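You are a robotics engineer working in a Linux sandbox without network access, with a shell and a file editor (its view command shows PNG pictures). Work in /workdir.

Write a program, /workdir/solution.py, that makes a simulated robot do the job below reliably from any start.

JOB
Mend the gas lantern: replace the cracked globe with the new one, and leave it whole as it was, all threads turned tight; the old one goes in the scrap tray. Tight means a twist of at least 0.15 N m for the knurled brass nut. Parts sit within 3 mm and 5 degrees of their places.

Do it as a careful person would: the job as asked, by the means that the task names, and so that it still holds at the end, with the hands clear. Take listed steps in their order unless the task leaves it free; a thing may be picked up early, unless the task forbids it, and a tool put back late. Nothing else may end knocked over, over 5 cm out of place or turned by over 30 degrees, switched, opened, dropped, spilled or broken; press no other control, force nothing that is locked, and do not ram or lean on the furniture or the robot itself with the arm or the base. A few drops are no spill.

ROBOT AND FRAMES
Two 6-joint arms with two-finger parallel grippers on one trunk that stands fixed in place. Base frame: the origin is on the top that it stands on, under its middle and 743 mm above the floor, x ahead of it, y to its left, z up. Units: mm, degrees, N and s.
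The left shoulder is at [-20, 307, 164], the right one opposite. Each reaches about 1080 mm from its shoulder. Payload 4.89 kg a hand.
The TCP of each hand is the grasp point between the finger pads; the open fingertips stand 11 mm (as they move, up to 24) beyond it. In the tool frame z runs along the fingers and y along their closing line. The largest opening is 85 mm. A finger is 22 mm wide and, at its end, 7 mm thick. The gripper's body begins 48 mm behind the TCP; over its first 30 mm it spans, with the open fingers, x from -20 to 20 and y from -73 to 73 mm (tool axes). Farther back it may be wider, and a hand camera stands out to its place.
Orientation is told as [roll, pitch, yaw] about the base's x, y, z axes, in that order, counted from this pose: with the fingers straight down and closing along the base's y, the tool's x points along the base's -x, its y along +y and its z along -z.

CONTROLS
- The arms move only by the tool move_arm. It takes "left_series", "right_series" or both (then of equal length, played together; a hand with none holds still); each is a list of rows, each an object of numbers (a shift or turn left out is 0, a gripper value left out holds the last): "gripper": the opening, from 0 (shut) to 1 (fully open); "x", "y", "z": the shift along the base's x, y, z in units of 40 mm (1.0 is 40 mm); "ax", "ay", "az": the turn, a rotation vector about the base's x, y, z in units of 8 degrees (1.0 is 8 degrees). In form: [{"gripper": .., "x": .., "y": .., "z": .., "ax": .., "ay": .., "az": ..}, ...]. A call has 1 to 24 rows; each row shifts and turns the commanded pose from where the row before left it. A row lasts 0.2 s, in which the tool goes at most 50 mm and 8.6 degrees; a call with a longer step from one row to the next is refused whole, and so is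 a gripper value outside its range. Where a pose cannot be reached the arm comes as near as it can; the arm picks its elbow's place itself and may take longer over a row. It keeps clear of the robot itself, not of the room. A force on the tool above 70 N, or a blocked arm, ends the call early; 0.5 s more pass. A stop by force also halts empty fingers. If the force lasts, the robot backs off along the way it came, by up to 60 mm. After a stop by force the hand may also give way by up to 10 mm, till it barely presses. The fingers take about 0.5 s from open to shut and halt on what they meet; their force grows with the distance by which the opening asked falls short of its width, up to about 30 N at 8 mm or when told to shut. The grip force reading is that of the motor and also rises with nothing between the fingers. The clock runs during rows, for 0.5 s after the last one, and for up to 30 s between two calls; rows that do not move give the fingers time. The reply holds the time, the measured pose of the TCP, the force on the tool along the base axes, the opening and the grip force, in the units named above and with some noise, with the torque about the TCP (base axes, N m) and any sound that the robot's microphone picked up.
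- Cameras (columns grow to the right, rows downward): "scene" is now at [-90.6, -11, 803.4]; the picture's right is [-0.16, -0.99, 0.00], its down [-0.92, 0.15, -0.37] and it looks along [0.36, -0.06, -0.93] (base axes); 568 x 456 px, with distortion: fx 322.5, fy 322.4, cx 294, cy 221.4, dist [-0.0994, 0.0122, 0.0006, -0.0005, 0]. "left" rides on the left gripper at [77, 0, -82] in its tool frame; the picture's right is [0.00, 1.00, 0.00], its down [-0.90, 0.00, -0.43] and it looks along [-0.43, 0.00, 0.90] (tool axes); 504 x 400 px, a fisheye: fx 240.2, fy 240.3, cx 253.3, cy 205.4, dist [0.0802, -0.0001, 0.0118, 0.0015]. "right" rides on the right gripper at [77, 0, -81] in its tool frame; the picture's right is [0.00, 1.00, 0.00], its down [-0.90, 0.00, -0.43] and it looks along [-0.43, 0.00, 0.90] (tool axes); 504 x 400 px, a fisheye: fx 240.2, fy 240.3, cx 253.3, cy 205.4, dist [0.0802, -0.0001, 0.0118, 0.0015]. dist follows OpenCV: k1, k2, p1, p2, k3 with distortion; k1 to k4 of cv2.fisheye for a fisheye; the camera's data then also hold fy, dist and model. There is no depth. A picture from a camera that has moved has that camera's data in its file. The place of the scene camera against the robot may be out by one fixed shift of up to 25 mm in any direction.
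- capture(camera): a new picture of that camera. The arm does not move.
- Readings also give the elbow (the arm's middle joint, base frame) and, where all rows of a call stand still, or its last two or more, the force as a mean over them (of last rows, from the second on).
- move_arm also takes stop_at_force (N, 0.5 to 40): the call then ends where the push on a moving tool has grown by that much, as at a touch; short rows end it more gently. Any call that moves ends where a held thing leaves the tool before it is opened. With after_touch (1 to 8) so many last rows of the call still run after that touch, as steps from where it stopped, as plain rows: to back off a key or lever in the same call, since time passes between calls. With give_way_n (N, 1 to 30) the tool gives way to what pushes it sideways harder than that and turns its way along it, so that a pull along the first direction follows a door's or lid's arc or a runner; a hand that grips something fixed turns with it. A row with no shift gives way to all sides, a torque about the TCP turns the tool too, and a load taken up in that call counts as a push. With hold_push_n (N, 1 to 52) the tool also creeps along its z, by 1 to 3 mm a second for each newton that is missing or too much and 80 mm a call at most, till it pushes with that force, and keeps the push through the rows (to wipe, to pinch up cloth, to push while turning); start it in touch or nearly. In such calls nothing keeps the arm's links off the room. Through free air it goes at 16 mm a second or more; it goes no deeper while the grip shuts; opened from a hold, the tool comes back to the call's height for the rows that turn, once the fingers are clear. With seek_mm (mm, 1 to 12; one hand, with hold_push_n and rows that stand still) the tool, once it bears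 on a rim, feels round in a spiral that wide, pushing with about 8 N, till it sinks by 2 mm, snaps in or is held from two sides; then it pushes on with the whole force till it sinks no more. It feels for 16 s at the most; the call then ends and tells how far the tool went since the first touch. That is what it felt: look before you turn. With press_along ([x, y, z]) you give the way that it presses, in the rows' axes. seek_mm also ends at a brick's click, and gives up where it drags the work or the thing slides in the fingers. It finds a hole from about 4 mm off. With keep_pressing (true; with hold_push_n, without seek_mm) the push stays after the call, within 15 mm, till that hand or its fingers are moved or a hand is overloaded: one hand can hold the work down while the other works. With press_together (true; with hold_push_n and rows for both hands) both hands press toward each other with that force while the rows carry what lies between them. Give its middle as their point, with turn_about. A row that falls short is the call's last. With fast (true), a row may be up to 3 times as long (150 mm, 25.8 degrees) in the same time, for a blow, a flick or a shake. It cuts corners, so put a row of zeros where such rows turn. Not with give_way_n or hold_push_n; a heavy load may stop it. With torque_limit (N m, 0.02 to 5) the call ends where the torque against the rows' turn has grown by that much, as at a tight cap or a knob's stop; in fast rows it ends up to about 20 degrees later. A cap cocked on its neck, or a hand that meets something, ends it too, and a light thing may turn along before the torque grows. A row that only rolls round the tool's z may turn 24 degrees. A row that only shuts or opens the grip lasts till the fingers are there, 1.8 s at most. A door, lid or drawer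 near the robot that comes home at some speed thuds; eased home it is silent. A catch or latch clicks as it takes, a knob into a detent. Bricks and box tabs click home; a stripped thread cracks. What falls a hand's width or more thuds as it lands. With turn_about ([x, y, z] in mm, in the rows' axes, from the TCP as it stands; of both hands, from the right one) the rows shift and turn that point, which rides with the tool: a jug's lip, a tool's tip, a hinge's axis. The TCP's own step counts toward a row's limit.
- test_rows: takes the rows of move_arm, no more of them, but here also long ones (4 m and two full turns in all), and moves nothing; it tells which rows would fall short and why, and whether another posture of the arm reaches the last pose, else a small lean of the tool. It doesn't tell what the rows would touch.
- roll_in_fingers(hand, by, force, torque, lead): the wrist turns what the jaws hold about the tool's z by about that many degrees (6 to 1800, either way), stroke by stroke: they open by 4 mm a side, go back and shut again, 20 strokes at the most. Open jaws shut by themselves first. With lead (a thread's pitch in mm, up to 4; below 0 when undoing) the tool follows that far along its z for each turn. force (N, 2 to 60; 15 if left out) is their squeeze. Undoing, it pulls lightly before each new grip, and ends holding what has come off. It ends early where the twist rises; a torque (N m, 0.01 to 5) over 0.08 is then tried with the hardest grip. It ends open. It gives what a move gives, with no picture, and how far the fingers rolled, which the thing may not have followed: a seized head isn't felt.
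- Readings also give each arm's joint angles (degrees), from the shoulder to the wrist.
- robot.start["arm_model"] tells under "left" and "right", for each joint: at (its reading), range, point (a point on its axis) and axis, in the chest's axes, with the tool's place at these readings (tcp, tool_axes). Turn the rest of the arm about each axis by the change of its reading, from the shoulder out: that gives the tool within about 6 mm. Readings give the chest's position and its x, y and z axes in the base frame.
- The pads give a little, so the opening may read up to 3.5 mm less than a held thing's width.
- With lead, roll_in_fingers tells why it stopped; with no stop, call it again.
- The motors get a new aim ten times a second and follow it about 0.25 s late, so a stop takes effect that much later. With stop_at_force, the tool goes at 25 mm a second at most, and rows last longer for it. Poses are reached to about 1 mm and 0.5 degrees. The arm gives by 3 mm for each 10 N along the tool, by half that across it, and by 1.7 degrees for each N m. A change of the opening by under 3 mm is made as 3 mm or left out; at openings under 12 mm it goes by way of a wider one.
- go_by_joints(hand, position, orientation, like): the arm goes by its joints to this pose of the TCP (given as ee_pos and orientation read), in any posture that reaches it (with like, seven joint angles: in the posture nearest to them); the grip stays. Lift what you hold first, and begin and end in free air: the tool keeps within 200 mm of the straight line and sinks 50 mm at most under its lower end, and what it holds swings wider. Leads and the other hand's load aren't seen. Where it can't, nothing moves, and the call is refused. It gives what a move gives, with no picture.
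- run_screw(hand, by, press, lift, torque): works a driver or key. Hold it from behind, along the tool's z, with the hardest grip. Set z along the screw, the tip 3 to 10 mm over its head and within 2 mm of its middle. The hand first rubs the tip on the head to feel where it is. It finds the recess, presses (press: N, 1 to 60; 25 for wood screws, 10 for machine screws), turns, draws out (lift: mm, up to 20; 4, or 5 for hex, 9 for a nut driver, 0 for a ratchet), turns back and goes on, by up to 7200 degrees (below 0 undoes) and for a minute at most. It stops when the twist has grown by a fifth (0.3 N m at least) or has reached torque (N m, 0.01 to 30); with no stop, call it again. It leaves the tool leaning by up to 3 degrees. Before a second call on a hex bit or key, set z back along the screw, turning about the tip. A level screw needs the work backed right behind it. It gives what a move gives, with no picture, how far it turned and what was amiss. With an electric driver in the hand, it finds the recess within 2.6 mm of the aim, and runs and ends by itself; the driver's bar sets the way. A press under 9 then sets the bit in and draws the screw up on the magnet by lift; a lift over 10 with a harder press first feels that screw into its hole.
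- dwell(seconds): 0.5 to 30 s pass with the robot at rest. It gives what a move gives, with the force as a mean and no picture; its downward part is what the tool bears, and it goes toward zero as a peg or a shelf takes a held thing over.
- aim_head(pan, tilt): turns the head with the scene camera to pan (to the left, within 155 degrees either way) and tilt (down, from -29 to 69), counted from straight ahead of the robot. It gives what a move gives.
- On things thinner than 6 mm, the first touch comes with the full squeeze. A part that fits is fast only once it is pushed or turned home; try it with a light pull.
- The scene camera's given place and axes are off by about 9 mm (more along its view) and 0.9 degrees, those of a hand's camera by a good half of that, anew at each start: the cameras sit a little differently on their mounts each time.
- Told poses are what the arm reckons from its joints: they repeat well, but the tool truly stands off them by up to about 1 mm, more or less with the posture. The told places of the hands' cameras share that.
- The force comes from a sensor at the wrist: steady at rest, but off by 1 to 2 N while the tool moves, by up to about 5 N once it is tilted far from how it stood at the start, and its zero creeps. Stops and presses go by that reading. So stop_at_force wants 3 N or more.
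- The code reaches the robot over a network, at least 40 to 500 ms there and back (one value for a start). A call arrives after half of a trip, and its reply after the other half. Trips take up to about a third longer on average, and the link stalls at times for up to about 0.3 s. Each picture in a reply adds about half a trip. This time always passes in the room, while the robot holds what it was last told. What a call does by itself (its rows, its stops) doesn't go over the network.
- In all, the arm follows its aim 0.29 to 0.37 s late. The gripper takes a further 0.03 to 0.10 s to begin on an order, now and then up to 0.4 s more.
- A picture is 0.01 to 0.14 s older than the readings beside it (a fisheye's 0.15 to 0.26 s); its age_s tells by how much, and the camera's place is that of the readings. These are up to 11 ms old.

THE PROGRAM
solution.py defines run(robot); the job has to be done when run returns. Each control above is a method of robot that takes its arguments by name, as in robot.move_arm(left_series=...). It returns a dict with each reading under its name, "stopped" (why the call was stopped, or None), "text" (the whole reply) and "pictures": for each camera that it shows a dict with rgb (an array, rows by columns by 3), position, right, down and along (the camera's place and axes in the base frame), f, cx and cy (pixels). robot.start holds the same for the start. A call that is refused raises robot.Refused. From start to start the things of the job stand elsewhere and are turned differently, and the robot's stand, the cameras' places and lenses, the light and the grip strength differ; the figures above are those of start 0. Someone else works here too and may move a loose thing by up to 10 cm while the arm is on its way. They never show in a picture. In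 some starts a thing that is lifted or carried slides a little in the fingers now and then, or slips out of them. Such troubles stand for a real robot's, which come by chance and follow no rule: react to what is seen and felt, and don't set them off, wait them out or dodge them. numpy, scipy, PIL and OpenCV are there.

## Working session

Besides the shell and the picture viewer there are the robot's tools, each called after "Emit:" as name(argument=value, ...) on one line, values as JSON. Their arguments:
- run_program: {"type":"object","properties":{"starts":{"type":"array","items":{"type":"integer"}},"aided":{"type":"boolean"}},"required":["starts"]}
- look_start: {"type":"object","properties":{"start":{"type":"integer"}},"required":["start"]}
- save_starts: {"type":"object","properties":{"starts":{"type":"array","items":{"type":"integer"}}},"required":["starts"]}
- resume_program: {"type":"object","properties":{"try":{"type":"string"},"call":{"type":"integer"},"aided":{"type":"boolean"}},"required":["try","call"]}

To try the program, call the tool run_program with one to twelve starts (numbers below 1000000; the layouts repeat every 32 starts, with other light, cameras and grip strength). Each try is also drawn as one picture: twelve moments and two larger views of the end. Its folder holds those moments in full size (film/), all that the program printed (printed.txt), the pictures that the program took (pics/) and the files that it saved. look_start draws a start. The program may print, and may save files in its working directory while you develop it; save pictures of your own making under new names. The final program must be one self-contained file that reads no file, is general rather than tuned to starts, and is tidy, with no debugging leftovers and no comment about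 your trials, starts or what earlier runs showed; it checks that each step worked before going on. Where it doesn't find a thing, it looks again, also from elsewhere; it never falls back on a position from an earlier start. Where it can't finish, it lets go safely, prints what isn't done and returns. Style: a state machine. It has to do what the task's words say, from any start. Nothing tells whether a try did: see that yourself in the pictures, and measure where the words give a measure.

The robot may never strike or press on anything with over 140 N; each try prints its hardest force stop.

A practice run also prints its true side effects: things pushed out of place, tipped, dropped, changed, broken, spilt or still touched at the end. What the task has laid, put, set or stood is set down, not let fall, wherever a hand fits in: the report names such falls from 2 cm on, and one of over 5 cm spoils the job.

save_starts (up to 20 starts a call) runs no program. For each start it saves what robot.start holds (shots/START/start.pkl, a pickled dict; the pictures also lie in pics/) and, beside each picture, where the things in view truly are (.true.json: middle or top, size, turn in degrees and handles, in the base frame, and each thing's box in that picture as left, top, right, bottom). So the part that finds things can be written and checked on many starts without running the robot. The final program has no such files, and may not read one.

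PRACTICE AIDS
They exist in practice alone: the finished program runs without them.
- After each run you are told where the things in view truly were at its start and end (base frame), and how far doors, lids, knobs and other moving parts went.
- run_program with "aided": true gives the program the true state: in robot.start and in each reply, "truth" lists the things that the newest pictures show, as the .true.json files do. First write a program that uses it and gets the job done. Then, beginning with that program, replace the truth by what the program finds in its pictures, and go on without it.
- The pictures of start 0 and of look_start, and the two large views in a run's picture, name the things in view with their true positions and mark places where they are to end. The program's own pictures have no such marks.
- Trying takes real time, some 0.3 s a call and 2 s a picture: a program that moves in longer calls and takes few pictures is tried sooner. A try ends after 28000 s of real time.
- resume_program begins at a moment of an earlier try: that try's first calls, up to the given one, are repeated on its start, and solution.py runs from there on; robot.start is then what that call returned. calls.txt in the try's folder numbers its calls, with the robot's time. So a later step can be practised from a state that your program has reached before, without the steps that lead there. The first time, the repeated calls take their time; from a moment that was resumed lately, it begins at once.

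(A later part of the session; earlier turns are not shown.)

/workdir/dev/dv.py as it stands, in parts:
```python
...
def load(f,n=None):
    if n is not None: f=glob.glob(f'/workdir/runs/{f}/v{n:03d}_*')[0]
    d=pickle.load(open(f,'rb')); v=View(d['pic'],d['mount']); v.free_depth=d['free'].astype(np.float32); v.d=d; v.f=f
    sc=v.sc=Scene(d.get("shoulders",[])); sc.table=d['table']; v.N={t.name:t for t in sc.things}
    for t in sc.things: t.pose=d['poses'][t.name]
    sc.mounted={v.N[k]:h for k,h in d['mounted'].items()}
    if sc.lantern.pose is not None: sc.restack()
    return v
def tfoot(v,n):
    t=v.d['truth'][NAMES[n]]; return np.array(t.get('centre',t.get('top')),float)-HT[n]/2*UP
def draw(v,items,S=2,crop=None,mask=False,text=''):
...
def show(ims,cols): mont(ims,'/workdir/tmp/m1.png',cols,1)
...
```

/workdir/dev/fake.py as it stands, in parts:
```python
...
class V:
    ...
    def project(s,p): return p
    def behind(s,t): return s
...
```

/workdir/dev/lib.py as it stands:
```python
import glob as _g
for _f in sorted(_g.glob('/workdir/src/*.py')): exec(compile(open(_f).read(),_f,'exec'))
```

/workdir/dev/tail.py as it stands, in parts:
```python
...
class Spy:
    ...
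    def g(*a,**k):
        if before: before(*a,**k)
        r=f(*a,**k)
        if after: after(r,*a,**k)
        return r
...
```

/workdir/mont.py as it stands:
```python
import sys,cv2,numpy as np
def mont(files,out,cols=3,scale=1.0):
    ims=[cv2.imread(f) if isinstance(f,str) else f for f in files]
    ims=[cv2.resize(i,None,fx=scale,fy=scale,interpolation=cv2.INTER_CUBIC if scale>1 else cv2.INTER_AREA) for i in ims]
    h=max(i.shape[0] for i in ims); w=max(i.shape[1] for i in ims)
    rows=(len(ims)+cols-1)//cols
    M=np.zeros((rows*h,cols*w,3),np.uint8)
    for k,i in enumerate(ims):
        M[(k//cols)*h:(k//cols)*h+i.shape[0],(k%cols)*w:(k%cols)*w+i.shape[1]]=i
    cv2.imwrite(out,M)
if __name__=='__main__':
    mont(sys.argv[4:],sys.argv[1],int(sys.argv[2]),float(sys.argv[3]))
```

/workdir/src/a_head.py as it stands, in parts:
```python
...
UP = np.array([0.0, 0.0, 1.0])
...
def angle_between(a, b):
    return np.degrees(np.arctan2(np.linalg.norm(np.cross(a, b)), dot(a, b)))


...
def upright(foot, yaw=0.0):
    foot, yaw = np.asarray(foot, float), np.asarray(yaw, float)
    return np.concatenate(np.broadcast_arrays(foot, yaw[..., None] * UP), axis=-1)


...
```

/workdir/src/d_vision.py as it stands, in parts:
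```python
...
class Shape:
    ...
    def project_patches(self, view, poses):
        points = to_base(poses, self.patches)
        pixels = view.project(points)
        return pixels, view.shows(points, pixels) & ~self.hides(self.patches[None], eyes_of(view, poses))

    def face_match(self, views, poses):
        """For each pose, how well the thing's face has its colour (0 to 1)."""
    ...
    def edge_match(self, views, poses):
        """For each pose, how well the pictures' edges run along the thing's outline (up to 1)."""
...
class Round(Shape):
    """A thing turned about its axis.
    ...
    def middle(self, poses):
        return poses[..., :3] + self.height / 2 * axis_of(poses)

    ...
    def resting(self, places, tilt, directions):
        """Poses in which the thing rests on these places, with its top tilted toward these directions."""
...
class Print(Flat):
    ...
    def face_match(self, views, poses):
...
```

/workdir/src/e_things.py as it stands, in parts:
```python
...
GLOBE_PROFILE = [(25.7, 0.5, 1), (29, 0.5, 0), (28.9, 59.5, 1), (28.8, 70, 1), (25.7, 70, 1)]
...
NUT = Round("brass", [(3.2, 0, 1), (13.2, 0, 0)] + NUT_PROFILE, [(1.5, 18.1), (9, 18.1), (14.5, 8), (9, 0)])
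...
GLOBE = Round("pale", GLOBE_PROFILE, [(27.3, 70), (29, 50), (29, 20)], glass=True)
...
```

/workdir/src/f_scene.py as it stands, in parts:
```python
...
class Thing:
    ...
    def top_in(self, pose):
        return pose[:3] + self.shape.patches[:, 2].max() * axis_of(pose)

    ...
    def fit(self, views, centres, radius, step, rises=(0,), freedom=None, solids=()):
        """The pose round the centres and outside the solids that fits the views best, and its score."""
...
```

```bash
cd /workdir && cat dev/seg dev/dv.py; grep -n "STATE" runs/021_start148/calls.log | cut -c1-80 | head -40; ls runs/021_start148 | tr '\n' ' ' | cut -c1-2500
```

```text
#!/bin/bash
# seg RUN from to [width]
awk -v a=$2 -v b=$3 '{n=($1=="#")?$2:$1} n>=a && n<=b' /workdir/runs/$1/calls.log | grep -vE "dwell.*\[\] \[\]|capture.*None \[\]|r130|every row is in|TRAVEL.*True" | sed -E 's/stop_at_force=/F/; s/\(left hand\)|\(right hand\)|stopped in row|press_along=\[0, 0, -1\]|FIT [A-Z_]+ //g' | /workdir/dev/lg ${4:-170}
from lib import *
import pickle,glob,os,sys,time
sys.path.insert(0,'/workdir')
from mont import mont
np.set_printoptions(precision=1,suppress=True,linewidth=200)
NAMES={'lantern':'gas lantern tank','nut':'knurled brass nut','hood':'lantern hood','cracked globe':'cracked globe','new globe':'new globe','scrap tray':'lantern scrap'}
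HT={'lantern':214,'nut':18,'hood':42,'cracked globe':70,'new globe':70,'scrap tray':8}
def load(f,n=None):
    if n is not None: f=glob.glob(f'/workdir/runs/{f}/v{n:03d}_*')[0]
    d=pickle.load(open(f,'rb')); v=View(d['pic'],d['mount']); v.free_depth=d['free'].astype(np.float32); v.d=d; v.f=f
    sc=v.sc=Scene(d.get("shoulders",[])); sc.table=d['table']; v.N={t.name:t for t in sc.things}
    for t in sc.things: t.pose=d['poses'][t.name]
    sc.mounted={v.N[k]:h for k,h in d['mounted'].items()}
    if sc.lantern.pose is not None: sc.restack()
    return v
def tfoot(v,n):
    t=v.d['truth'][NAMES[n]]; return np.array(t.get('centre',t.get('top')),float)-HT[n]/2*UP
def draw(v,items,S=2,crop=None,mask=False,text=''):
    im=v.d['pic']['rgb'][:,:,::-1].copy()
    if mask:
        m=cv2.resize((v.free_depth<9000).astype(np.uint8),None,fx=2,fy=2,interpolation=0)>0; im[m]=im[m]*0.6+np.array([0,90,0])
    im=cv2.resize(im,None,fx=S,fy=S,interpolation=cv2.INTER_CUBIC)
    for shape,pose in items:
        own,t,real=(p[0] for p in shape.outline(eyes_of(v,pose[None]),1.0)); P=to_base(pose,own[real]); px=v.project(P[v.shows(P)])
        for p in px: cv2.circle(im,tuple(np.round(((p+0.5)*S-0.5)*16).astype(int).tolist()),14,(0,255,0),-1,cv2.LINE_AA,4)
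    if crop is not None:
        if np.isscalar(crop):
            c=v.project(to_base(items[0][1],items[0][0].patches.mean(0)[None]))[0].astype(int); c=np.clip(c,crop,[504-crop,400-crop]); crop=(c[0]-crop,c[1]-crop,c[0]+crop,c[1]+crop)
        im=im[int(crop[1]*S):int(crop[3]*S),int(crop[0]*S):int(crop[2]*S)].copy()
    cv2.putText(im,v.f.split('start')[1].replace('.pkl','')+' '+text,(3,14),0,0.45,(0,255,255),1)
    return im
def show(ims,cols): mont(ims,'/workdir/tmp/m1.png',cols,1)
if __name__=='__main__':
    show([draw(load(sys.argv[1],int(n)),[],float(sys.argv[3])) for n in sys.argv[4:]],int(sys.argv[2]))
2:# 0 STATE LOOK_ROUND 0.0
45:# 32 STATE CALIBRATE 26.1
86:# 62 STATE FIND_THINGS 86.7
124:# 89 STATE UNSCREW 131.6
195:# 152 STATE NUT_ASIDE 270.6
211:# 163 STATE HOOD_ASIDE 287.6
251:# 191 STATE SCRAP_GLOBE 329.8
274:# 207 STATE RECOVER 356.8
294:# 215 STATE SCRAP_GLOBE 365.2
339:# 244 STATE FIT_GLOBE 409.6
385:# 271 STATE RECOVER 446.3
542:# 312 STATE RECOVER 541.6
703:# 356 STATE RECOVER 666.7
737:# 366 STATE FIT_GLOBE 688.5
738:# 366 STATE RECOVER 688.5
741:# 368 STATE FIT_GLOBE 695.8
742:# 368 STATE RECOVER 695.8
745:# 370 STATE FIT_GLOBE 698.0
746:# 370 STATE RECOVER 698.0
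749:# 372 STATE FIT_GLOBE 700.1
750:# 372 STATE RECOVER 700.1
753:# 374 STATE FIT_GLOBE 702.2
754:# 374 STATE RECOVER 702.2
757:# 376 STATE FIT_GLOBE 704.3
758:# 376 STATE RECOVER 704.3
761:# 378 STATE FIT_GLOBE 706.4
762:# 378 STATE RECOVER 706.4
765:# 380 STATE FIT_GLOBE 708.5
766:# 380 STATE RECOVER 708.5
769:# 382 STATE FIT_GLOBE 710.7
770:# 382 STATE GIVE_UP 710.7
calls.log calls.txt film film.png pics printed.txt solution.py v002_LOOK_ROUND.pkl v006_LOOK_ROUND.pkl v010_LOOK_ROUND.pkl v014_LOOK_ROUND.pkl v018_LOOK_ROUND.pkl v022_LOOK_ROUND.pkl v026_LOOK_ROUND.pkl v030_LOOK_ROUND.pkl v037_CALIBRATE.pkl v041_CALIBRATE.pkl v045_CALIBRATE.pkl v049_CALIBRATE.pkl v053_CALIBRATE.pkl v057_CALIBRATE.pkl v069_FIND_THINGS.pkl v073_FIND_THINGS.pkl v077_FIND_THINGS.pkl v081_FIND_THINGS.pkl v085_FIND_THINGS.pkl v089_FIND_THINGS.pkl v094_UNSCREW.pkl v098_UNSCREW.pkl v148_UNSCREW.pkl v152_UNSCREW.pkl v156_NUT_ASIDE.pkl v163_NUT_ASIDE.pkl v168_HOOD_ASIDE.pkl v172_HOOD_ASIDE.pkl v176_HOOD_ASIDE.pkl v180_HOOD_ASIDE.pkl v184_HOOD_ASIDE.pkl v191_HOOD_ASIDE.pkl v196_SCRAP_GLOBE.pkl v201_SCRAP_GLOBE.pkl v205_SCRAP_GLOBE.pkl v215_SCRAP_GLOBE.pkl v220_SCRAP_GLOBE.pkl v225_SCRAP_GLOBE.pkl v229_SCRAP_GLOBE.pkl v233_SCRAP_GLOBE.pkl v237_SCRAP_GLOBE.pkl v244_SCRAP_GLOBE.pkl v248_FIT_GLOBE.pkl v252_FIT_GLOBE.pkl v256_FIT_GLOBE.pkl v261_FIT_GLOBE.pkl v265_FIT_GLOBE.pkl v269_FIT_GLOBE.pkl v278_FIT_GLOBE.pkl v282_FIT_GLOBE.pkl v286_FIT_GLOBE.pkl v292_FIT_GLOBE.pkl v296_FIT_GLOBE.pkl v300_FIT_GLOBE.pkl v304_FIT_GLOBE.pkl v308_FIT_GLOBE.pkl v312_FIT_GLOBE.pkl v319_FIT_GLOBE.pkl v323_FIT_GLOBE.pkl v327_FIT_GLOBE.pkl v333_FIT_GLOBE.pkl v340_FIT_GLOBE.pkl v344_FIT_GLOBE.pkl v348_FIT_GLOBE.pkl v352_FIT_GLOBE.pkl v356_FIT_GLOBE.pkl v362_FIT_GLOBE.pkl v366_FIT_GLOBE.pkl 
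```

```bash
cd /workdir && dev/seg 021_start148 196 215 190 | grep -v "^# .* r[0-9]" | head -30; echo ......; dev/seg 021_start148 256 272 190 | grep -v "r20" | head -40
```

```text
197  left 338.4 274.5 -22.9 315.2 -0.1 0.3 179.7 0.1 0.0 0.3 0.01 0.03 0.0 80.5  
198  left F5.0 344.0 275.0 -23.1 221.3 -0.1 0.3 179.7 -0.2 -0.1 0.5 0.04 -0.03 0.01 80.5  
199  left F5.0 347.3 274.7 -22.9 170.8 -0.1 0.3 179.7 0.8 0.1 0.1 0.0 0.11 0.01 80.5  
202  left 350.5 273.6 -23.4 168.8 -0.1 0.3 179.7 1.0 -0.1 -0.2 0.03 0.14 0.02 80.5  
203  left 351.6 273.6 -23.3 168.9 -0.1 0.3 179.7 0.9 0.0 0.3 0.04 0.11 0.02 57.8 (craglobe 274 -23 130 95.0 0) 
206  left 355.2 273.6 -23.1 178.8 -0.1 0.3 179.7 0.7 0.3 -1.0 -0.03 0.11 -0.02 57.8 (craglobe 274 -23 140 95.0 0) 
207  left 356.8 273.8 -23.0 265.3 -0.1 0.3 179.7 0.6 0.8 0.0 -0.1 0.1 -0.01 44.6 (craglobe 275 -22 130 97.0 0)  5 : the held thing left the tool; the commanded pose is now the measured one
# 207 STATE RECOVER 356.8
209  left 359.4 273.8 -23.0 265.2 -0.1 0.3 179.6 0.6 0.9 0.1 -0.11 0.09 -0.01 82.5  
210  left 360.8 273.7 -22.9 314.2 -0.1 0.3 179.7 0.9 -0.2 -0.6 0.04 0.14 -0.01 82.5  
211  right 362.4 88.0 -201.7 429.7 -0.1 -0.1 -74.8 0.2 -0.1 -0.3 0.01 0.05 -0.03 85.1  
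213  left 364.1 278.0 -24.4 286.6 -0.1 0.2 -138.4 0.3 0.3 0.3 -0.03 0.06 0.02 82.5  
# 215 STATE SCRAP_GLOBE 365.2
......
# 256 new_globe r12 v3 0.60 -0.3 -0.3 0.3 tilt 9.1 9
257  left 429.7 501.4 -179.5 147.2 0.1 0.3 46.3 1.0 0.5 0.7 -0.06 0.15 -0.01 81.8  
259  left 431.0 506.0 -188.1 135.5 8.4 -3.4 44.6 0.2 0.4 0.9 -0.07 0.02 0.02 81.8  
# 261 new_globe r12 v1 0.52 -0.5 -0.2 0.4 tilt 8.7 9
262  left 433.6 506.1 -187.9 135.5 8.0 -3.1 44.6 0.7 0.7 1.6 -0.12 0.1 0.02 81.8  
263  left F5.0 437.6 506.3 -187.9 72.7 8.0 -3.1 44.6 0.8 0.1 0.9 -0.03 0.12 0.03 81.8  
# 265 new_globe r12 v1 0.51 -0.3 -0.1 0.0 tilt 8.8 9
266  left 440.2 506.4 -187.9 73.0 8.0 -3.1 44.6 1.0 0.1 0.9 -0.01 0.14 0.03 81.8  
267  left 441.4 506.3 -188.0 73.2 8.0 -3.1 44.6 0.6 -0.6 1.8 0.02 0.14 0.03 56.8 (newglobe 504 -183 36 71.0 9) 
# 269 new_globe r3 v1 0.47 -0.1 0.6 0.1 tilt 8.9 9
270  left 445.0 506.2 -187.7 83.2 8.0 -3.1 44.6 1.1 0.2 -0.4 -0.02 0.15 0.01 56.8 (newglobe 504 -182 46 71.0 9) 
271  left 446.3 506.3 -187.9 135.1 8.0 -3.1 44.6 1.2 0.3 0.4 -0.04 0.15 0.02 43.9 (newglobe 561 -188 27 68.0 89)  3 : the held thing left the tool; the commanded pose is now the measured one
# 271 STATE RECOVER 446.3
272 dwell seconds=0.5 447.4 (newglobe 565 -176 26 69.0 90) 
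```

```bash
cd /workdir/dev && python dv.py 021_start148 3 0.9 256 269 278 282 286 366
```

```text
(no output)
```

View /workdir/tmp/m1.png

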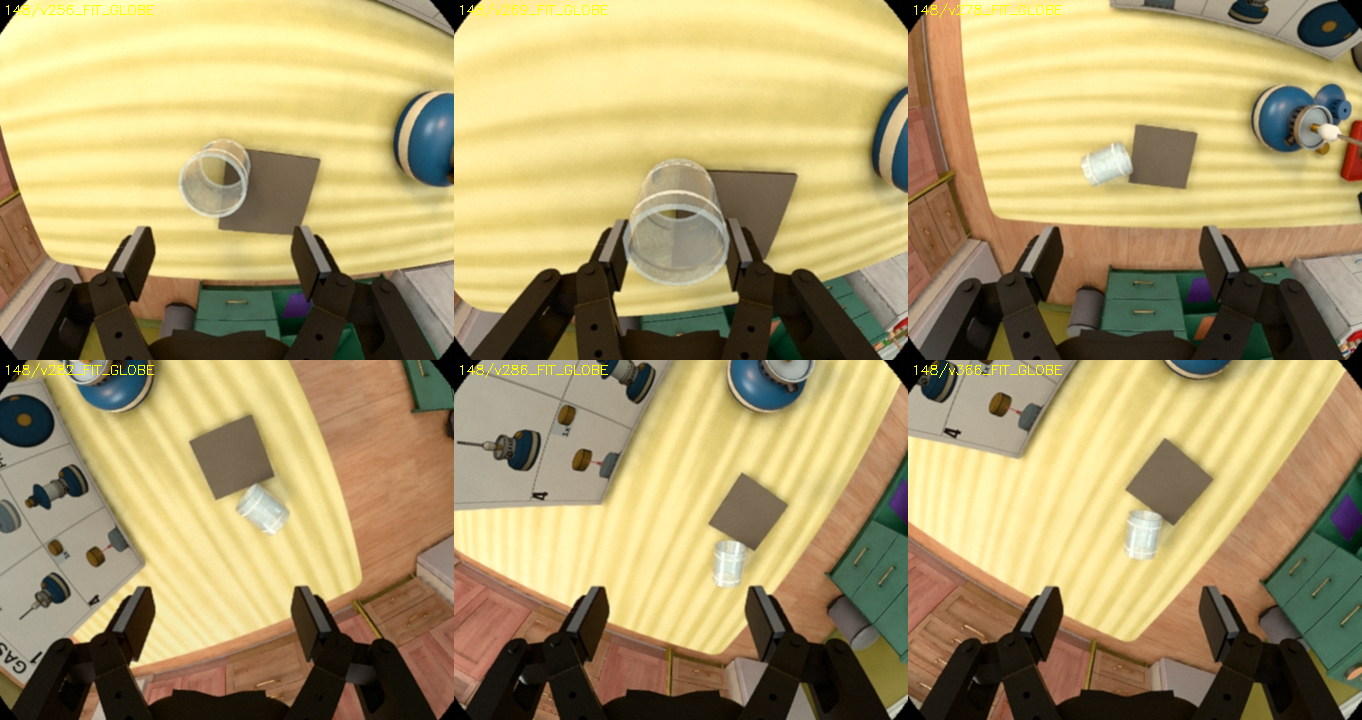

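```bash
cd /workdir && for n in 278 282 286 292 323 362 366; do grep "^# $n FIT" runs/021_start148/calls.log | sort -k8,8nr | head -3 | cut -c1-120; done; dev/seg 021_start148 362 372 170 | grep -v "new_globe r"; tail -30 runs/021_start148/calls.log | cut -c1-150 | head -12
```

```text
# 278 FIT FIT_GLOBE new_globe r130 v1 0.27 -7.9 9.5 1.0 tilt 13.8 90
# 278 FIT FIT_GLOBE new_globe r130 v1 0.25 -0.9 -0.9 -0.5 tilt 88.9 90
# 278 FIT FIT_GLOBE new_globe r20 v1 0.25 -1.1 -1.0 0.2 tilt 88.9 90
# 282 FIT FIT_GLOBE new_globe r20 v2 0.32 -0.3 0.2 -1.7 tilt 89.5 90
# 282 FIT FIT_GLOBE new_globe r130 v2 0.31 -0.3 0.2 -1.6 tilt 89.5 90
# 282 FIT FIT_GLOBE new_globe r20 v2 0.28 -0.6 0.2 -1.8 tilt 91.1 90
# 286 FIT FIT_GLOBE new_globe r130 v2 0.32 -0.2 0.6 -2.7 tilt 89.7 90
# 286 FIT FIT_GLOBE new_globe r20 v3 0.32 -0.0 0.3 -3.3 tilt 89.4 90
# 286 FIT FIT_GLOBE new_globe r20 v3 0.30 -0.5 0.3 -2.2 tilt 91.2 90
# 292 FIT FIT_GLOBE new_globe r520 v2 0.48 -542.7 1.2 -1.0 tilt 83.0 90
# 292 FIT FIT_GLOBE new_globe r20 v4 0.33 -545.5 6.3 -10.0 tilt 83.5 90
# 292 FIT FIT_GLOBE new_globe r130 v2 0.28 -2.6 1.2 0.3 tilt 87.6 90
# 323 FIT FIT_GLOBE new_globe r20 v2 0.42 -393.5 -314.5 -2.3 tilt 90.5 90
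# 323 FIT FIT_GLOBE new_globe r520 v2 0.41 -395.8 -316.5 -4.8 tilt 90.5 90
# 323 FIT FIT_GLOBE new_globe r20 v2 0.33 -386.4 -309.2 4.1 tilt 89.9 90
# 362 FIT FIT_GLOBE new_globe r130 v1 0.28 0.7 -0.1 -2.4 tilt 89.4 90
# 362 FIT FIT_GLOBE new_globe r20 v1 0.28 0.5 -0.1 -1.9 tilt 89.5 90
# 362 FIT FIT_GLOBE new_globe r20 v1 0.24 -0.3 -0.5 -0.8 tilt 90.9 90
# 366 FIT FIT_GLOBE new_globe r520 v2 0.44 -316.7 -330.4 -0.1 tilt 80.1 90
# 366 FIT FIT_GLOBE new_globe r20 v2 0.43 -317.8 -333.1 -2.7 tilt 80.1 90
# 366 FIT FIT_GLOBE new_globe r520 v2 0.32 -304.6 -63.4 4.6 tilt 19.8 90
364  left 687.4 501.7 -176.9 286.4 0.0 0.4 -13.3 0.8 0.8 -0.5 -0.11 0.13 0.0 81.8  
# 366 STATE FIT_GLOBE 688.5
# 366 STATE RECOVER 688.5
368  left 695.8 501.7 -176.7 286.8 -0.1 0.3 -13.2 0.6 1.1 -0.4 -0.13 0.1 -0.01 81.8  
# 368 STATE FIT_GLOBE 695.8
# 368 STATE RECOVER 695.8
370  left 698.0 501.7 -176.7 286.8 -0.1 0.3 -13.2 0.5 1.2 -0.5 -0.15 0.09 -0.01 81.8  
# 370 STATE FIT_GLOBE 698.0
# 370 STATE RECOVER 698.0
372  left 700.1 501.7 -176.7 286.8 -0.1 0.3 -13.2 0.8 1.1 -0.5 -0.13 0.13 -0.01 81.8  
# 372 STATE FIT_GLOBE 700.1
# 372 STATE RECOVER 700.1
# 370 STATE FIT_GLOBE 698.0
# 370 STATE RECOVER 698.0
371 dwell seconds=0.5 699.1 [] []
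372 move_arm left_series 700.1 [501.7, -176.7, 286.8] [-0.1, 0.3, -13.2] [0.8, 1.1, -0.5] [-0.13, 0.13, -0.01] 81.8 [] []
# 372 STATE FIT_GLOBE 700.1
# 372 STATE RECOVER 700.1
373 dwell seconds=0.5 701.2 [] []
374 move_arm left_series 702.2 [501.7, -176.7, 286.8] [-0.1, 0.3, -13.2] [0.3, 1.2, -0.5] [-0.15, 0.07, -0.02] 81.8 [] []
# 374 STATE FIT_GLOBE 702.2
# 374 STATE RECOVER 702.2
375 dwell seconds=0.5 703.3 [] []
376 move_arm left_series 704.3 [501.7, -176.7, 286.8] [-0.1, 0.3, -13.2] [0.8, 0.9, -0.6] [-0.12, 0.14, -0.02] 81.8 [] []
```

```bash
cd /workdir/dev && cat > t40.py <<'E'
from dv import *
ims=[]
for n in (278,282,286):
    v=load('021_start148',n); g=v.sc.new_globe
    poses=GLOBE.resting(np.array([565,-176,v.sc.table]),90,range(0,360,15))
    p,s=g.fit([v],poses,6,3,freedom=(3,5,0))
    print(n,p,s,GLOBE.edge_match([v],p[None]),GLOBE.face_match([v],p[None]))
    ims+= [draw(v,[(GLOBE,p)],4,45)]
    c=v.project(GLOBE.middle(p)).astype(int); ims+=[draw(v,[],4,(c[0]-45,c[1]-45,c[0]+45,c[1]+45))]
for n,off in((292,(-542.7,1.2)),(366,(-316.7,-330.4))):
    v=load('021_start148',n); c=v.project(np.array([565+off[0],-176+off[1],26.])).astype(int); print(c)
    im=draw(v,[],0.72,mask=True); cv2.circle(im,tuple((c*0.72).astype(int).tolist()),15,(0,0,255),1); ims.append(im)
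show(ims,4)
E
python t40.py
```

```text
278 [ 596.3 -190.    25.9  -33.   -82.7  165. ] 0.2495939190713434 [0.3] [0.8]
282 [ 597.2 -187.    26.2  -31.2  -84.5  165. ] 0.3109493456152077 [0.4] [0.8]
286 [ 530.6 -163.6   25.8   31.8   85.7  345. ] 0.2651208587485229 [0.3] [0.8]
[366  72]
[22 66]
```

View /workdir/tmp/m1.png

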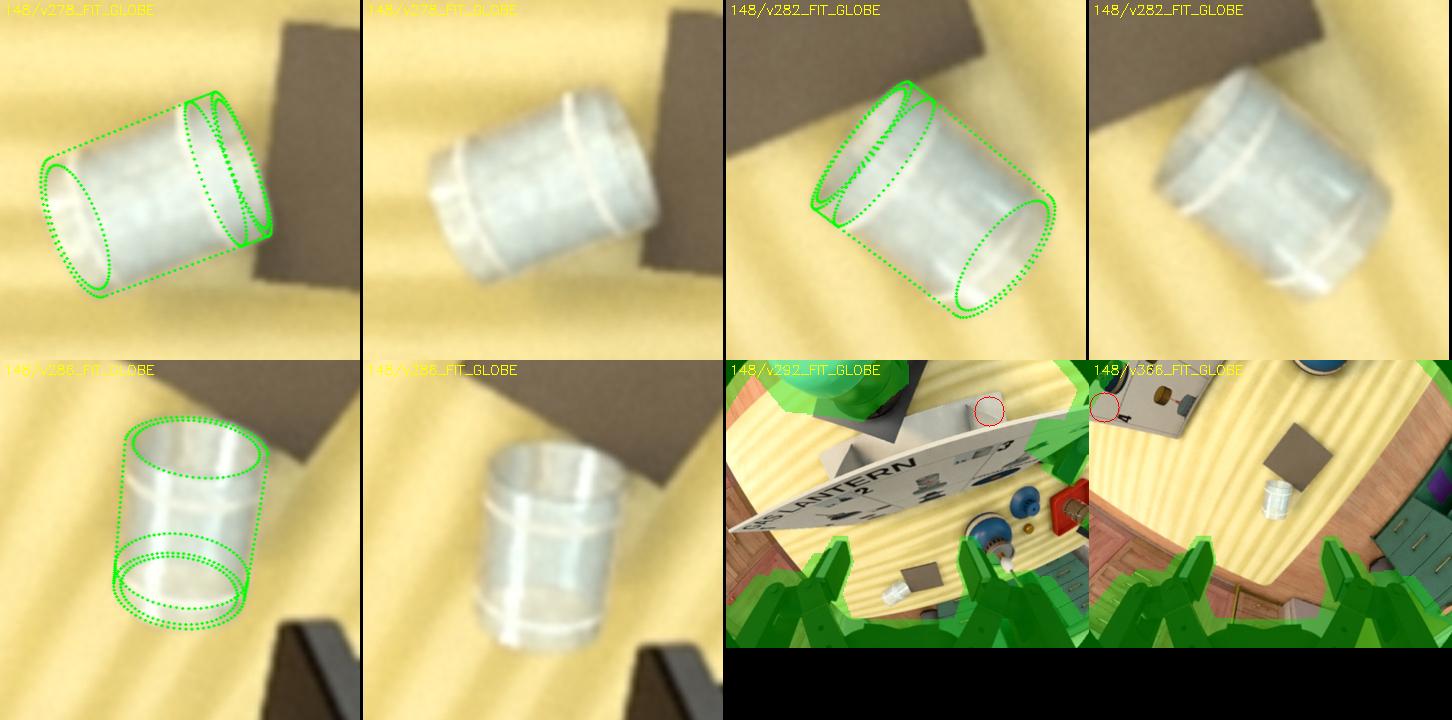

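```bash
cd /workdir/dev && cat > t41.py <<'E'
from dv import *
P=GLOBE_PROFILE; paint=[(27.3, 70), (29, 50), (29, 20)]
P2=[(25.7, 0.5, 1), (29, 0.5, 0), (28.9,10.5,1),(28.9, 59.5, 1), (28.8, 70, 1), (25.7, 70, 1)]
P3=[(25.7, 0.3, 1), (28.8, 0.3, 1), (28.9,10.5,1),(28.9, 59.5, 1), (28.8, 70, 1), (25.7, 70, 1)]
var={'now':Round('pale',P,paint,True),'opq':Round('pale',P,paint),'2band':Round('pale',P2,paint,True),'2opq':Round('pale',P2,paint),'3opq':Round('pale',P3,paint)}
print(*var)
for n in (278,282,286,362,366,319,323):
    v=load('021_start148',n); g=v.sc.new_globe; out=[]
    for k,s in var.items():
        g.shape=s; poses=s.resting(np.array([565,-176,v.sc.table]),90,[150,165,330,345])
        p,sc=g.fit([v],poses,3,3,freedom=(3,5,0)); out.append(sc)
    print(n,np.round(out,2).tolist())
rows=[]
for r in sorted(glob.glob('/workdir/runs/019_*')+glob.glob('/workdir/runs/020_*')):
    fs=sorted(glob.glob(r+'/v*CALIB*'))[1:6:2]+sorted(glob.glob(r+'/v*FIT_GLOBE*'))[:2]
    last=load(fs[-2]); 
    for f in fs:
        v=load(f); 
        if v.d['hand']!=last.d['hand'] or 'new globe' not in v.d['truth']: continue
        v.mount=last.mount; g=v.sc.new_globe; p0=upright(tfoot(v,'new globe')); out=[]
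        vv=v.behind([last.sc.lantern])
        if GLOBE.project_patches(vv,p0[None])[1].mean()<0.7: continue
        for k,s in var.items():
            g.shape=s; p,sc=g.fit([vv],p0,0,3); out+= [sc,np.linalg.norm((g.top_in(p)-g.top_in(p0))[:2])]
        rows.append([angle_between(v.place-p0[:3]-35*UP,UP),np.linalg.norm(v.place-p0[:3])]+out)
rows=np.array(rows); np.set_printoptions(precision=2)
for name,m in(('near',rows[:,1]<260),('steep',(rows[:,1]>260)&(rows[:,0]<30)),('flat',(rows[:,1]>260)&(rows[:,0]>=30))):
    print(name,m.sum(),rows[m][:,0].min(),rows[m][:,0].max()); print(np.percentile(rows[m][:,2::2],[5,50],axis=0), np.percentile(rows[m][:,3::2],[50,90],axis=0))
E
time python t41.py
```

```text
now opq 2band 2opq 3opq
278 [0.25, 0.32, 0.22, 0.31, 0.25]
282 [0.31, 0.43, 0.27, 0.39, 0.37]
286 [0.27, 0.4, 0.22, 0.35, 0.31]
362 [0.28, 0.39, 0.24, 0.35, 0.32]
366 [0.25, 0.38, 0.21, 0.34, 0.31]
319 [0.36, 0.45, 0.33, 0.41, 0.41]
323 [0.26, 0.35, 0.21, 0.32, 0.28]
near 1 44.31183983540444 44.31183983540444
[[0.5  0.56 0.46 0.53 0.54]
 [0.5  0.56 0.46 0.53 0.54]] [[0.43 0.45 0.45 0.45 0.51]
 [0.43 0.45 0.45 0.45 0.51]]
steep 1 29.947477461630484 29.947477461630484
[[0.55 0.59 0.51 0.58 0.58]
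 [0.55 0.59 0.51 0.58 0.58]] [[1.2  1.77 1.23 1.35 1.73]
 [1.2  1.77 1.23 1.35 1.73]]
flat 22 31.133565347077027 43.77103172782132
[[0.37 0.4  0.35 0.4  0.4 ]
 [0.54 0.6  0.5  0.58 0.58]] [[2.01 2.03 2.46 2.58 2.22]
 [4.34 6.44 5.51 7.08 6.93]]
real	0m17.513s
user	0m17.533s
sys	0m0.144s
```

```bash
cd /workdir && cp -r src old/src_v4 && cat > tmp/e.py <<'E'
import sys; sys.path.insert(0,'/workdir/dev')
from ed import *
E
cat dev/ed.py dev/lib.py; grep -n "leaflet" src/*.py dev/fake.py | cut -c1-160; grep LEAF runs/021_start148/calls.log; ls runs/019_start*/v* | wc -l;  ls runs/020_start*/v* | wc -l; df -h /workdir | tail -1
```

```text
def sub(path, old, new):
    path='/workdir/src/'+path+'.py'
    s=open(path).read(); assert s.count(old)==1, (path, old, s.count(old)); open(path,'w').write(s.replace(old,new))
def cut(path, start, end, new=''):
    path='/workdir/src/'+path+'.py'
    s=open(path).read(); i=s.index(start); j=len(s) if end is None else s.index(end,i); open(path,'w').write(s[:i]+new+s[j:]); return s[i:j]
import glob as _g
for _f in sorted(_g.glob('/workdir/src/*.py')): exec(compile(open(_f).read(),_f,'exec'))
src/f_scene.py:104:        self.leaflet = None
src/f_scene.py:137:        found = HEAD_STAND + ([self.leaflet] if self.leaflet else [])
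src/f_scene.py:159:    def spot_leaflet(self, views, margin):
src/f_scene.py:160:        """Note the leaflet's stand as an obstacle, if the views show one."""
src/f_scene.py:165:            self.leaflet = tent(at_height(pose, self.table), pose[5], 420, 193, (53, 264), margin)
src/h_job.py:421:        scene.spot_leaflet(scene.overview, margin=20)
src/h_job.py:433:        scene.spot_leaflet(scene.overview, margin=5)
dev/fake.py:63:        if n in LEAF: sc.leaflet=tent(at_height(LEAF[n],R.z0),LEAF[n][2],420,193,(53,264),margin)
dev/fake.py:64:    sc.spot_leaflet=leaf
# 32 LEAF [ 171.2 -259.1    0. ] 131 [173.0, -260.0, 130.0]
# 62 LEAF [ 172.5 -258.9   -2.9] 131 [173.0, -260.0, 130.0]
708
757
/dev/vda        252G  6.0G   76G   8% /
```

```bash
cd /workdir && cat runs/021_start130/printed.txt | cut -c1-150; grep -B3 "STATE RECOVER" runs/021_start130/calls.log | grep -E "FIT .*lantern" | cut -c1-120
```

```text
dev the lantern is no longer in its place
 study 244 hood 0 0
 study 284 nut 0 0
Setback in trying to put the nut back: DEV 90 at 339: 87.
 study 358 nut 90 87
Setback in trying to put the nut back: the nut does not go down into its place.
Setback in trying to put the nut back: the lantern is no longer in its place.
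Setback in trying to put the nut back: there is no free way for the hand.
Setback in trying to put the nut back: the lantern is no longer in its place.
The nut took 0.25 N m and is 0.3 mm from its first height.
The lantern is mended and the cracked globe is in the scrap tray.
l0 l0 l0 l9 l0 l0 l90 r30 1002s
# 429 FIT FIT_NUT lantern r12 v1 0.18 0.7 -1.3 0.0 tilt 0.0 0
# 429 FIT FIT_NUT lantern r130 v1 0.18 0.6 -1.3 -0.0 tilt 0.0 0
# 435 FIT FIT_NUT lantern r12 v2 0.42 0.6 -1.4 0.0 tilt 0.0 0
# 435 FIT FIT_NUT lantern r130 v2 0.42 0.6 -1.4 0.0 tilt 0.0 0
# 441 FIT FIT_NUT lantern r12 v1 0.18 0.9 -1.8 -0.0 tilt 0.0 0
# 441 FIT FIT_NUT lantern r130 v1 0.18 0.9 -1.8 -0.0 tilt 0.0 0
```

```bash
cd /workdir && dev/seg 021_start130 358 446 150 | grep -vE "r10 |r20 |r520" | cut -c1-150 | head -70; ls runs/021_start130 | grep -E "^v(3[6-9]|4[0-4])" | tr '\n' ' '; ls runs/021_start130 | grep -E "GLOBE" | tail -4
```

```text
# 358 nut r12 v3 0.46 0.0 -0.7 0.6 tilt 13.7 87
359  right 664.1 233.5 -286.8 680.5 0.0 0.2 159.2 -0.4 0.3 -1.2 -0.03 -0.06 0.0 85.1  
361  right 670.0 152.7 -65.5 400.5 0.2 0.2 -66.3 -0.7 0.0 -0.6 0.0 -0.09 0.01 85.1  
365  right 674.4 152.7 -65.3 400.6 0.1 0.0 53.9 -0.3 0.7 -1.1 -0.11 -0.03 -0.01 85.1  
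369  right 678.8 152.6 -65.3 400.4 -0.2 0.2 174.0 -0.7 0.1 -0.8 -0.01 -0.1 0.0 85.1  
373  right 682.4 152.3 -65.4 275.4 -0.2 0.2 173.8 -1.1 0.1 -0.4 -0.02 -0.13 0.01 85.1  
377  right 686.9 152.4 -65.3 275.1 -0.1 0.1 53.9 -0.9 0.1 -0.5 -0.02 -0.11 0.01 85.1  
381  right 691.1 152.5 -65.4 275.4 0.0 0.3 -66.2 -0.5 0.1 -0.7 -0.01 -0.05 0.01 85.1  
# 383 MOUNT  4.   3.3 -5.1 -0.   0.5  0.1  0.8 -1.5 -0.  table -0.0 0.49 0.52 0.46 0.42 0.49 0.49
384  right 699.4 152.5 -65.4 275.4 0.0 0.3 -66.0 -0.6 -0.3 -0.8 0.04 -0.08 0.0 48.5  
386  left 703.3 -25.1 216.2 430.6 -0.1 0.1 74.4 0.7 0.6 0.5 -0.1 0.06 -0.04 85.1  
# 386 SLIP left True -112.5  220.   430.   150.     0.     0. 
388  right 706.9 77.2 125.4 129.9 -0.1 30.3 36.0 0.1 -0.6 -0.5 0.01 0.05 0.01 48.5  
# 390 nut r12 v1 0.47 0.0 -0.5 -2.9 tilt 93.9 87
391  right 710.2 76.8 124.1 130.0 0.0 30.3 34.9 0.7 -0.4 -0.4 -0.02 0.1 0.0 48.5  
392  right F5.0 716.0 76.9 126.7 39.5 0.0 30.3 34.9 -0.2 -0.8 -0.1 0.05 -0.01 0.01 48.5  
393  right F5.0 717.4 76.7 126.8 32.0 0.0 30.3 34.9 -0.4 0.0 -0.1 -0.06 -0.04 0.07 48.5  
# 395 nut r12 v1 0.51 0.1 0.4 -0.6 tilt 93.6 87
396  right 720.6 76.7 128.4 30.0 0.0 30.2 34.9 0.0 -0.8 -0.5 0.01 0.05 0.0 48.5  
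397  right 722.0 76.8 128.5 30.1 0.0 30.2 34.9 0.2 -0.7 -0.1 0.04 0.07 0.0 27.9 (branut 61 117 13 -52.0 88) 
# 399 nut r3 v1 0.43 -0.1 0.7 0.5 tilt 93.7 88
400  right 726.3 76.6 128.3 39.6 0.0 30.2 34.9 -0.1 -0.4 -1.4 -0.03 0.04 0.02 27.9 (branut 61 117 23 -52.0 88) 
401  right 728.3 76.6 128.1 130.6 0.0 30.2 34.9 -0.1 -0.7 -1.4 -0.01 0.04 0.0 27.9 (branut 61 117 114 -52.0 88) 
402 dwell seconds=0.5 729.5 (branut 61 117 113 -52.0 88) 
# 403 nut r3 v1 0.53 0.7 -0.2 -0.7 tilt 90.9 88
405  left 732.3 -74.8 245.0 430.5 -0.1 -0.2 59.4 0.6 -0.2 1.2 0.04 0.06 -0.03 85.1 (branut 61 117 114 -52.0 88) 
# 405 SLIP left True -127.5  220.   430.   150.     0.     0. 
407  right 736.8 147.6 -46.4 280.9 5.6 -60.1 -78.8 -0.2 0.5 0.1 0.08 0.09 0.01 27.9 (branut 153 -63 262 -162.0 2) 
# 409 nut r3 v1 0.35 -6.8 -6.7 -0.7 tilt 9.9 2
# 409 lantern r12 v1 0.24 1.1 -1.9 0.0 tilt 0.0 0
410  right 741.4 154.3 -38.2 280.1 5.1 -69.8 -78.3 -0.5 0.1 0.8 0.22 0.12 0.08 27.9 (branut 160 -57 264 -162.0 12) 
411  right F5.0 744.5 154.3 -38.4 238.7 5.0 -69.7 -78.2 -0.3 -0.1 0.9 0.25 0.12 0.06 27.9 (branut 160 -57 223 -162.0 12) 
412  right F5.0 745.9 154.2 -38.7 237.6 5.0 -69.7 -78.2 -0.2 0.6 1.2 0.25 0.13 0.02 27.9 (branut 160 -58 223 -161.0 12) " 3 : TOUCH"
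# 414 nut r3 v1 0.38 2.9 -8.1 1.0 tilt 0.4 12
415  right hold_push_n=7  749.8 154.3 -37.7 236.8 4.9 -70.0 -78.1 -0.2 1.3 7.8 0.16 0.12 0.12 27.6 (branut 160 -58 222 -159.0 13) 
416  right F5.0 751.2 153.6 -38.6 236.1 5.0 -69.7 -78.2 -0.4 0.5 0.6 0.17 0.11 0.06 27.6 (branut 159 -59 222 -159.0 14) " 3 : TOUCH"
417 dwell seconds=0.5 752.5 (branut 159 -58 222 -159.0 14) 
# 418 nut r3 v1 0.34 3.1 -10.9 1.3 tilt 0.3 14
419  right hold_push_n=7  755.2 154.1 -38.6 235.9 4.8 -70.1 -77.9 -0.2 0.4 9.2 0.03 0.13 0.05 27.6 (branut 160 -59 222 -159.0 15) 
420  right F5.0 756.6 154.0 -38.3 235.4 4.7 -70.1 -77.8 0.0 0.4 0.9 0.22 0.14 0.01 27.6 (branut 160 -59 222 -158.0 18) " 3 : TOUCH"
# 422 nut r3 v1 0.39 3.9 -13.4 1.8 tilt 0.2 18
# 422 STATE RECOVER 757.9
424  right 761.4 153.9 -38.4 280.3 4.8 -69.8 -77.9 0.1 -0.1 0.0 0.13 0.11 0.01 27.6 (branut 160 -59 267 -158.0 18) 
# 424 STATE FIT_NUT 761.4
426  right 767.6 179.2 -90.1 274.1 70.3 -0.6 47.3 -0.1 -0.8 -3.5 0.29 0.27 0.0 27.6 (branut 159 -79 265 -8.0 69) 
427  right 769.4 179.2 -90.0 274.3 4.7 -69.6 131.8 -0.4 -1.3 -3.6 0.31 0.27 -0.08 27.6 (branut 164 -75 261 51.0 18) 
# 429 nut r3 v1 0.46 -3.7 4.2 -0.2 tilt 7.5 18
# 429 lantern r12 v1 0.18 0.7 -1.3 0.0 tilt 0.0 0
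# 429 STATE RECOVER 770.8
431  right 775.0 179.2 -90.0 274.4 5.0 -69.7 131.5 -0.5 -1.6 -3.6 0.32 0.25 -0.12 27.6  
433  right 779.3 153.9 -145.0 398.9 0.0 0.2 13.8 -0.7 0.4 -1.4 -0.06 -0.1 0.0 27.6 (branut 148 -147 374 -64.0 54) 
# 435 lantern r12 v2 0.42 0.6 -1.4 0.0 tilt 0.0 0
# 435 STATE FIT_NUT 780.6
# 435 STATE RECOVER 780.6
437  right 786.3 153.7 -145.0 398.7 0.2 0.1 13.8 -0.7 0.5 -1.7 -0.09 -0.09 0.0 27.6  
# 437 STATE FIT_NUT 786.3
439  right 790.6 167.0 -86.3 278.9 15.5 -63.3 106.6 -1.1 -1.7 -3.8 0.44 0.14 -0.17 27.6 (branut 156 -70 263 37.0 11) 
# 441 nut r3 v1 0.47 -1.0 2.0 0.2 tilt 6.4 11
# 441 lantern r12 v1 0.18 0.9 -1.8 -0.0 tilt 0.0 0
# 441 STATE RECOVER 791.9
443  right 796.1 166.9 -86.3 278.9 15.4 -63.2 106.7 -1.2 -1.8 -3.7 0.43 0.13 -0.17 27.6  
445  right 800.0 233.2 -65.1 400.9 0.0 0.2 74.2 -1.3 -0.2 -1.7 0.02 -0.17 0.0 27.6 (branut 232 -71 376 -4.0 54) 
446 dwell seconds=0.5 801.3 (branut 232 -70 376 -4.0 54) 
v363_FIT_NUT.pkl v367_FIT_NUT.pkl v371_FIT_NUT.pkl v375_FIT_NUT.pkl v379_FIT_NUT.pkl v383_FIT_NUT.pkl v390_FIT_NUT.pkl v395_FIT_NUT.pkl v399_FIT_NUT.pkl v403_FIT_NUT.pkl v409_FIT_NUT.pkl v414_FIT_NUT.pkl v418_FIT_NUT.pkl v422_FIT_NUT.pkl v429_FIT_NUT.pkl v435_FIT_NUT.pkl v441_FIT_NUT.pkl v447_FIT_NUT.pkl v211_FIT_GLOBE.pkl
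v217_FIT_GLOBE.pkl
v225_FIT_GLOBE.pkl
v230_FIT_GLOBE.pkl
```

```bash
cd /workdir/dev && cat > t42.py <<'E'
from dv import *
ims=[]
for n in (403,409,429,441):
    v=load('021_start130',n)
    ims+=[draw(v,[(v.sc.lantern.shape,v.sc.lantern.pose),(NUT,v.sc.nut.pose)],1.5,(130,140,380,400))]
show(ims,4)
E
python t42.py
```

```text
(no output)
```

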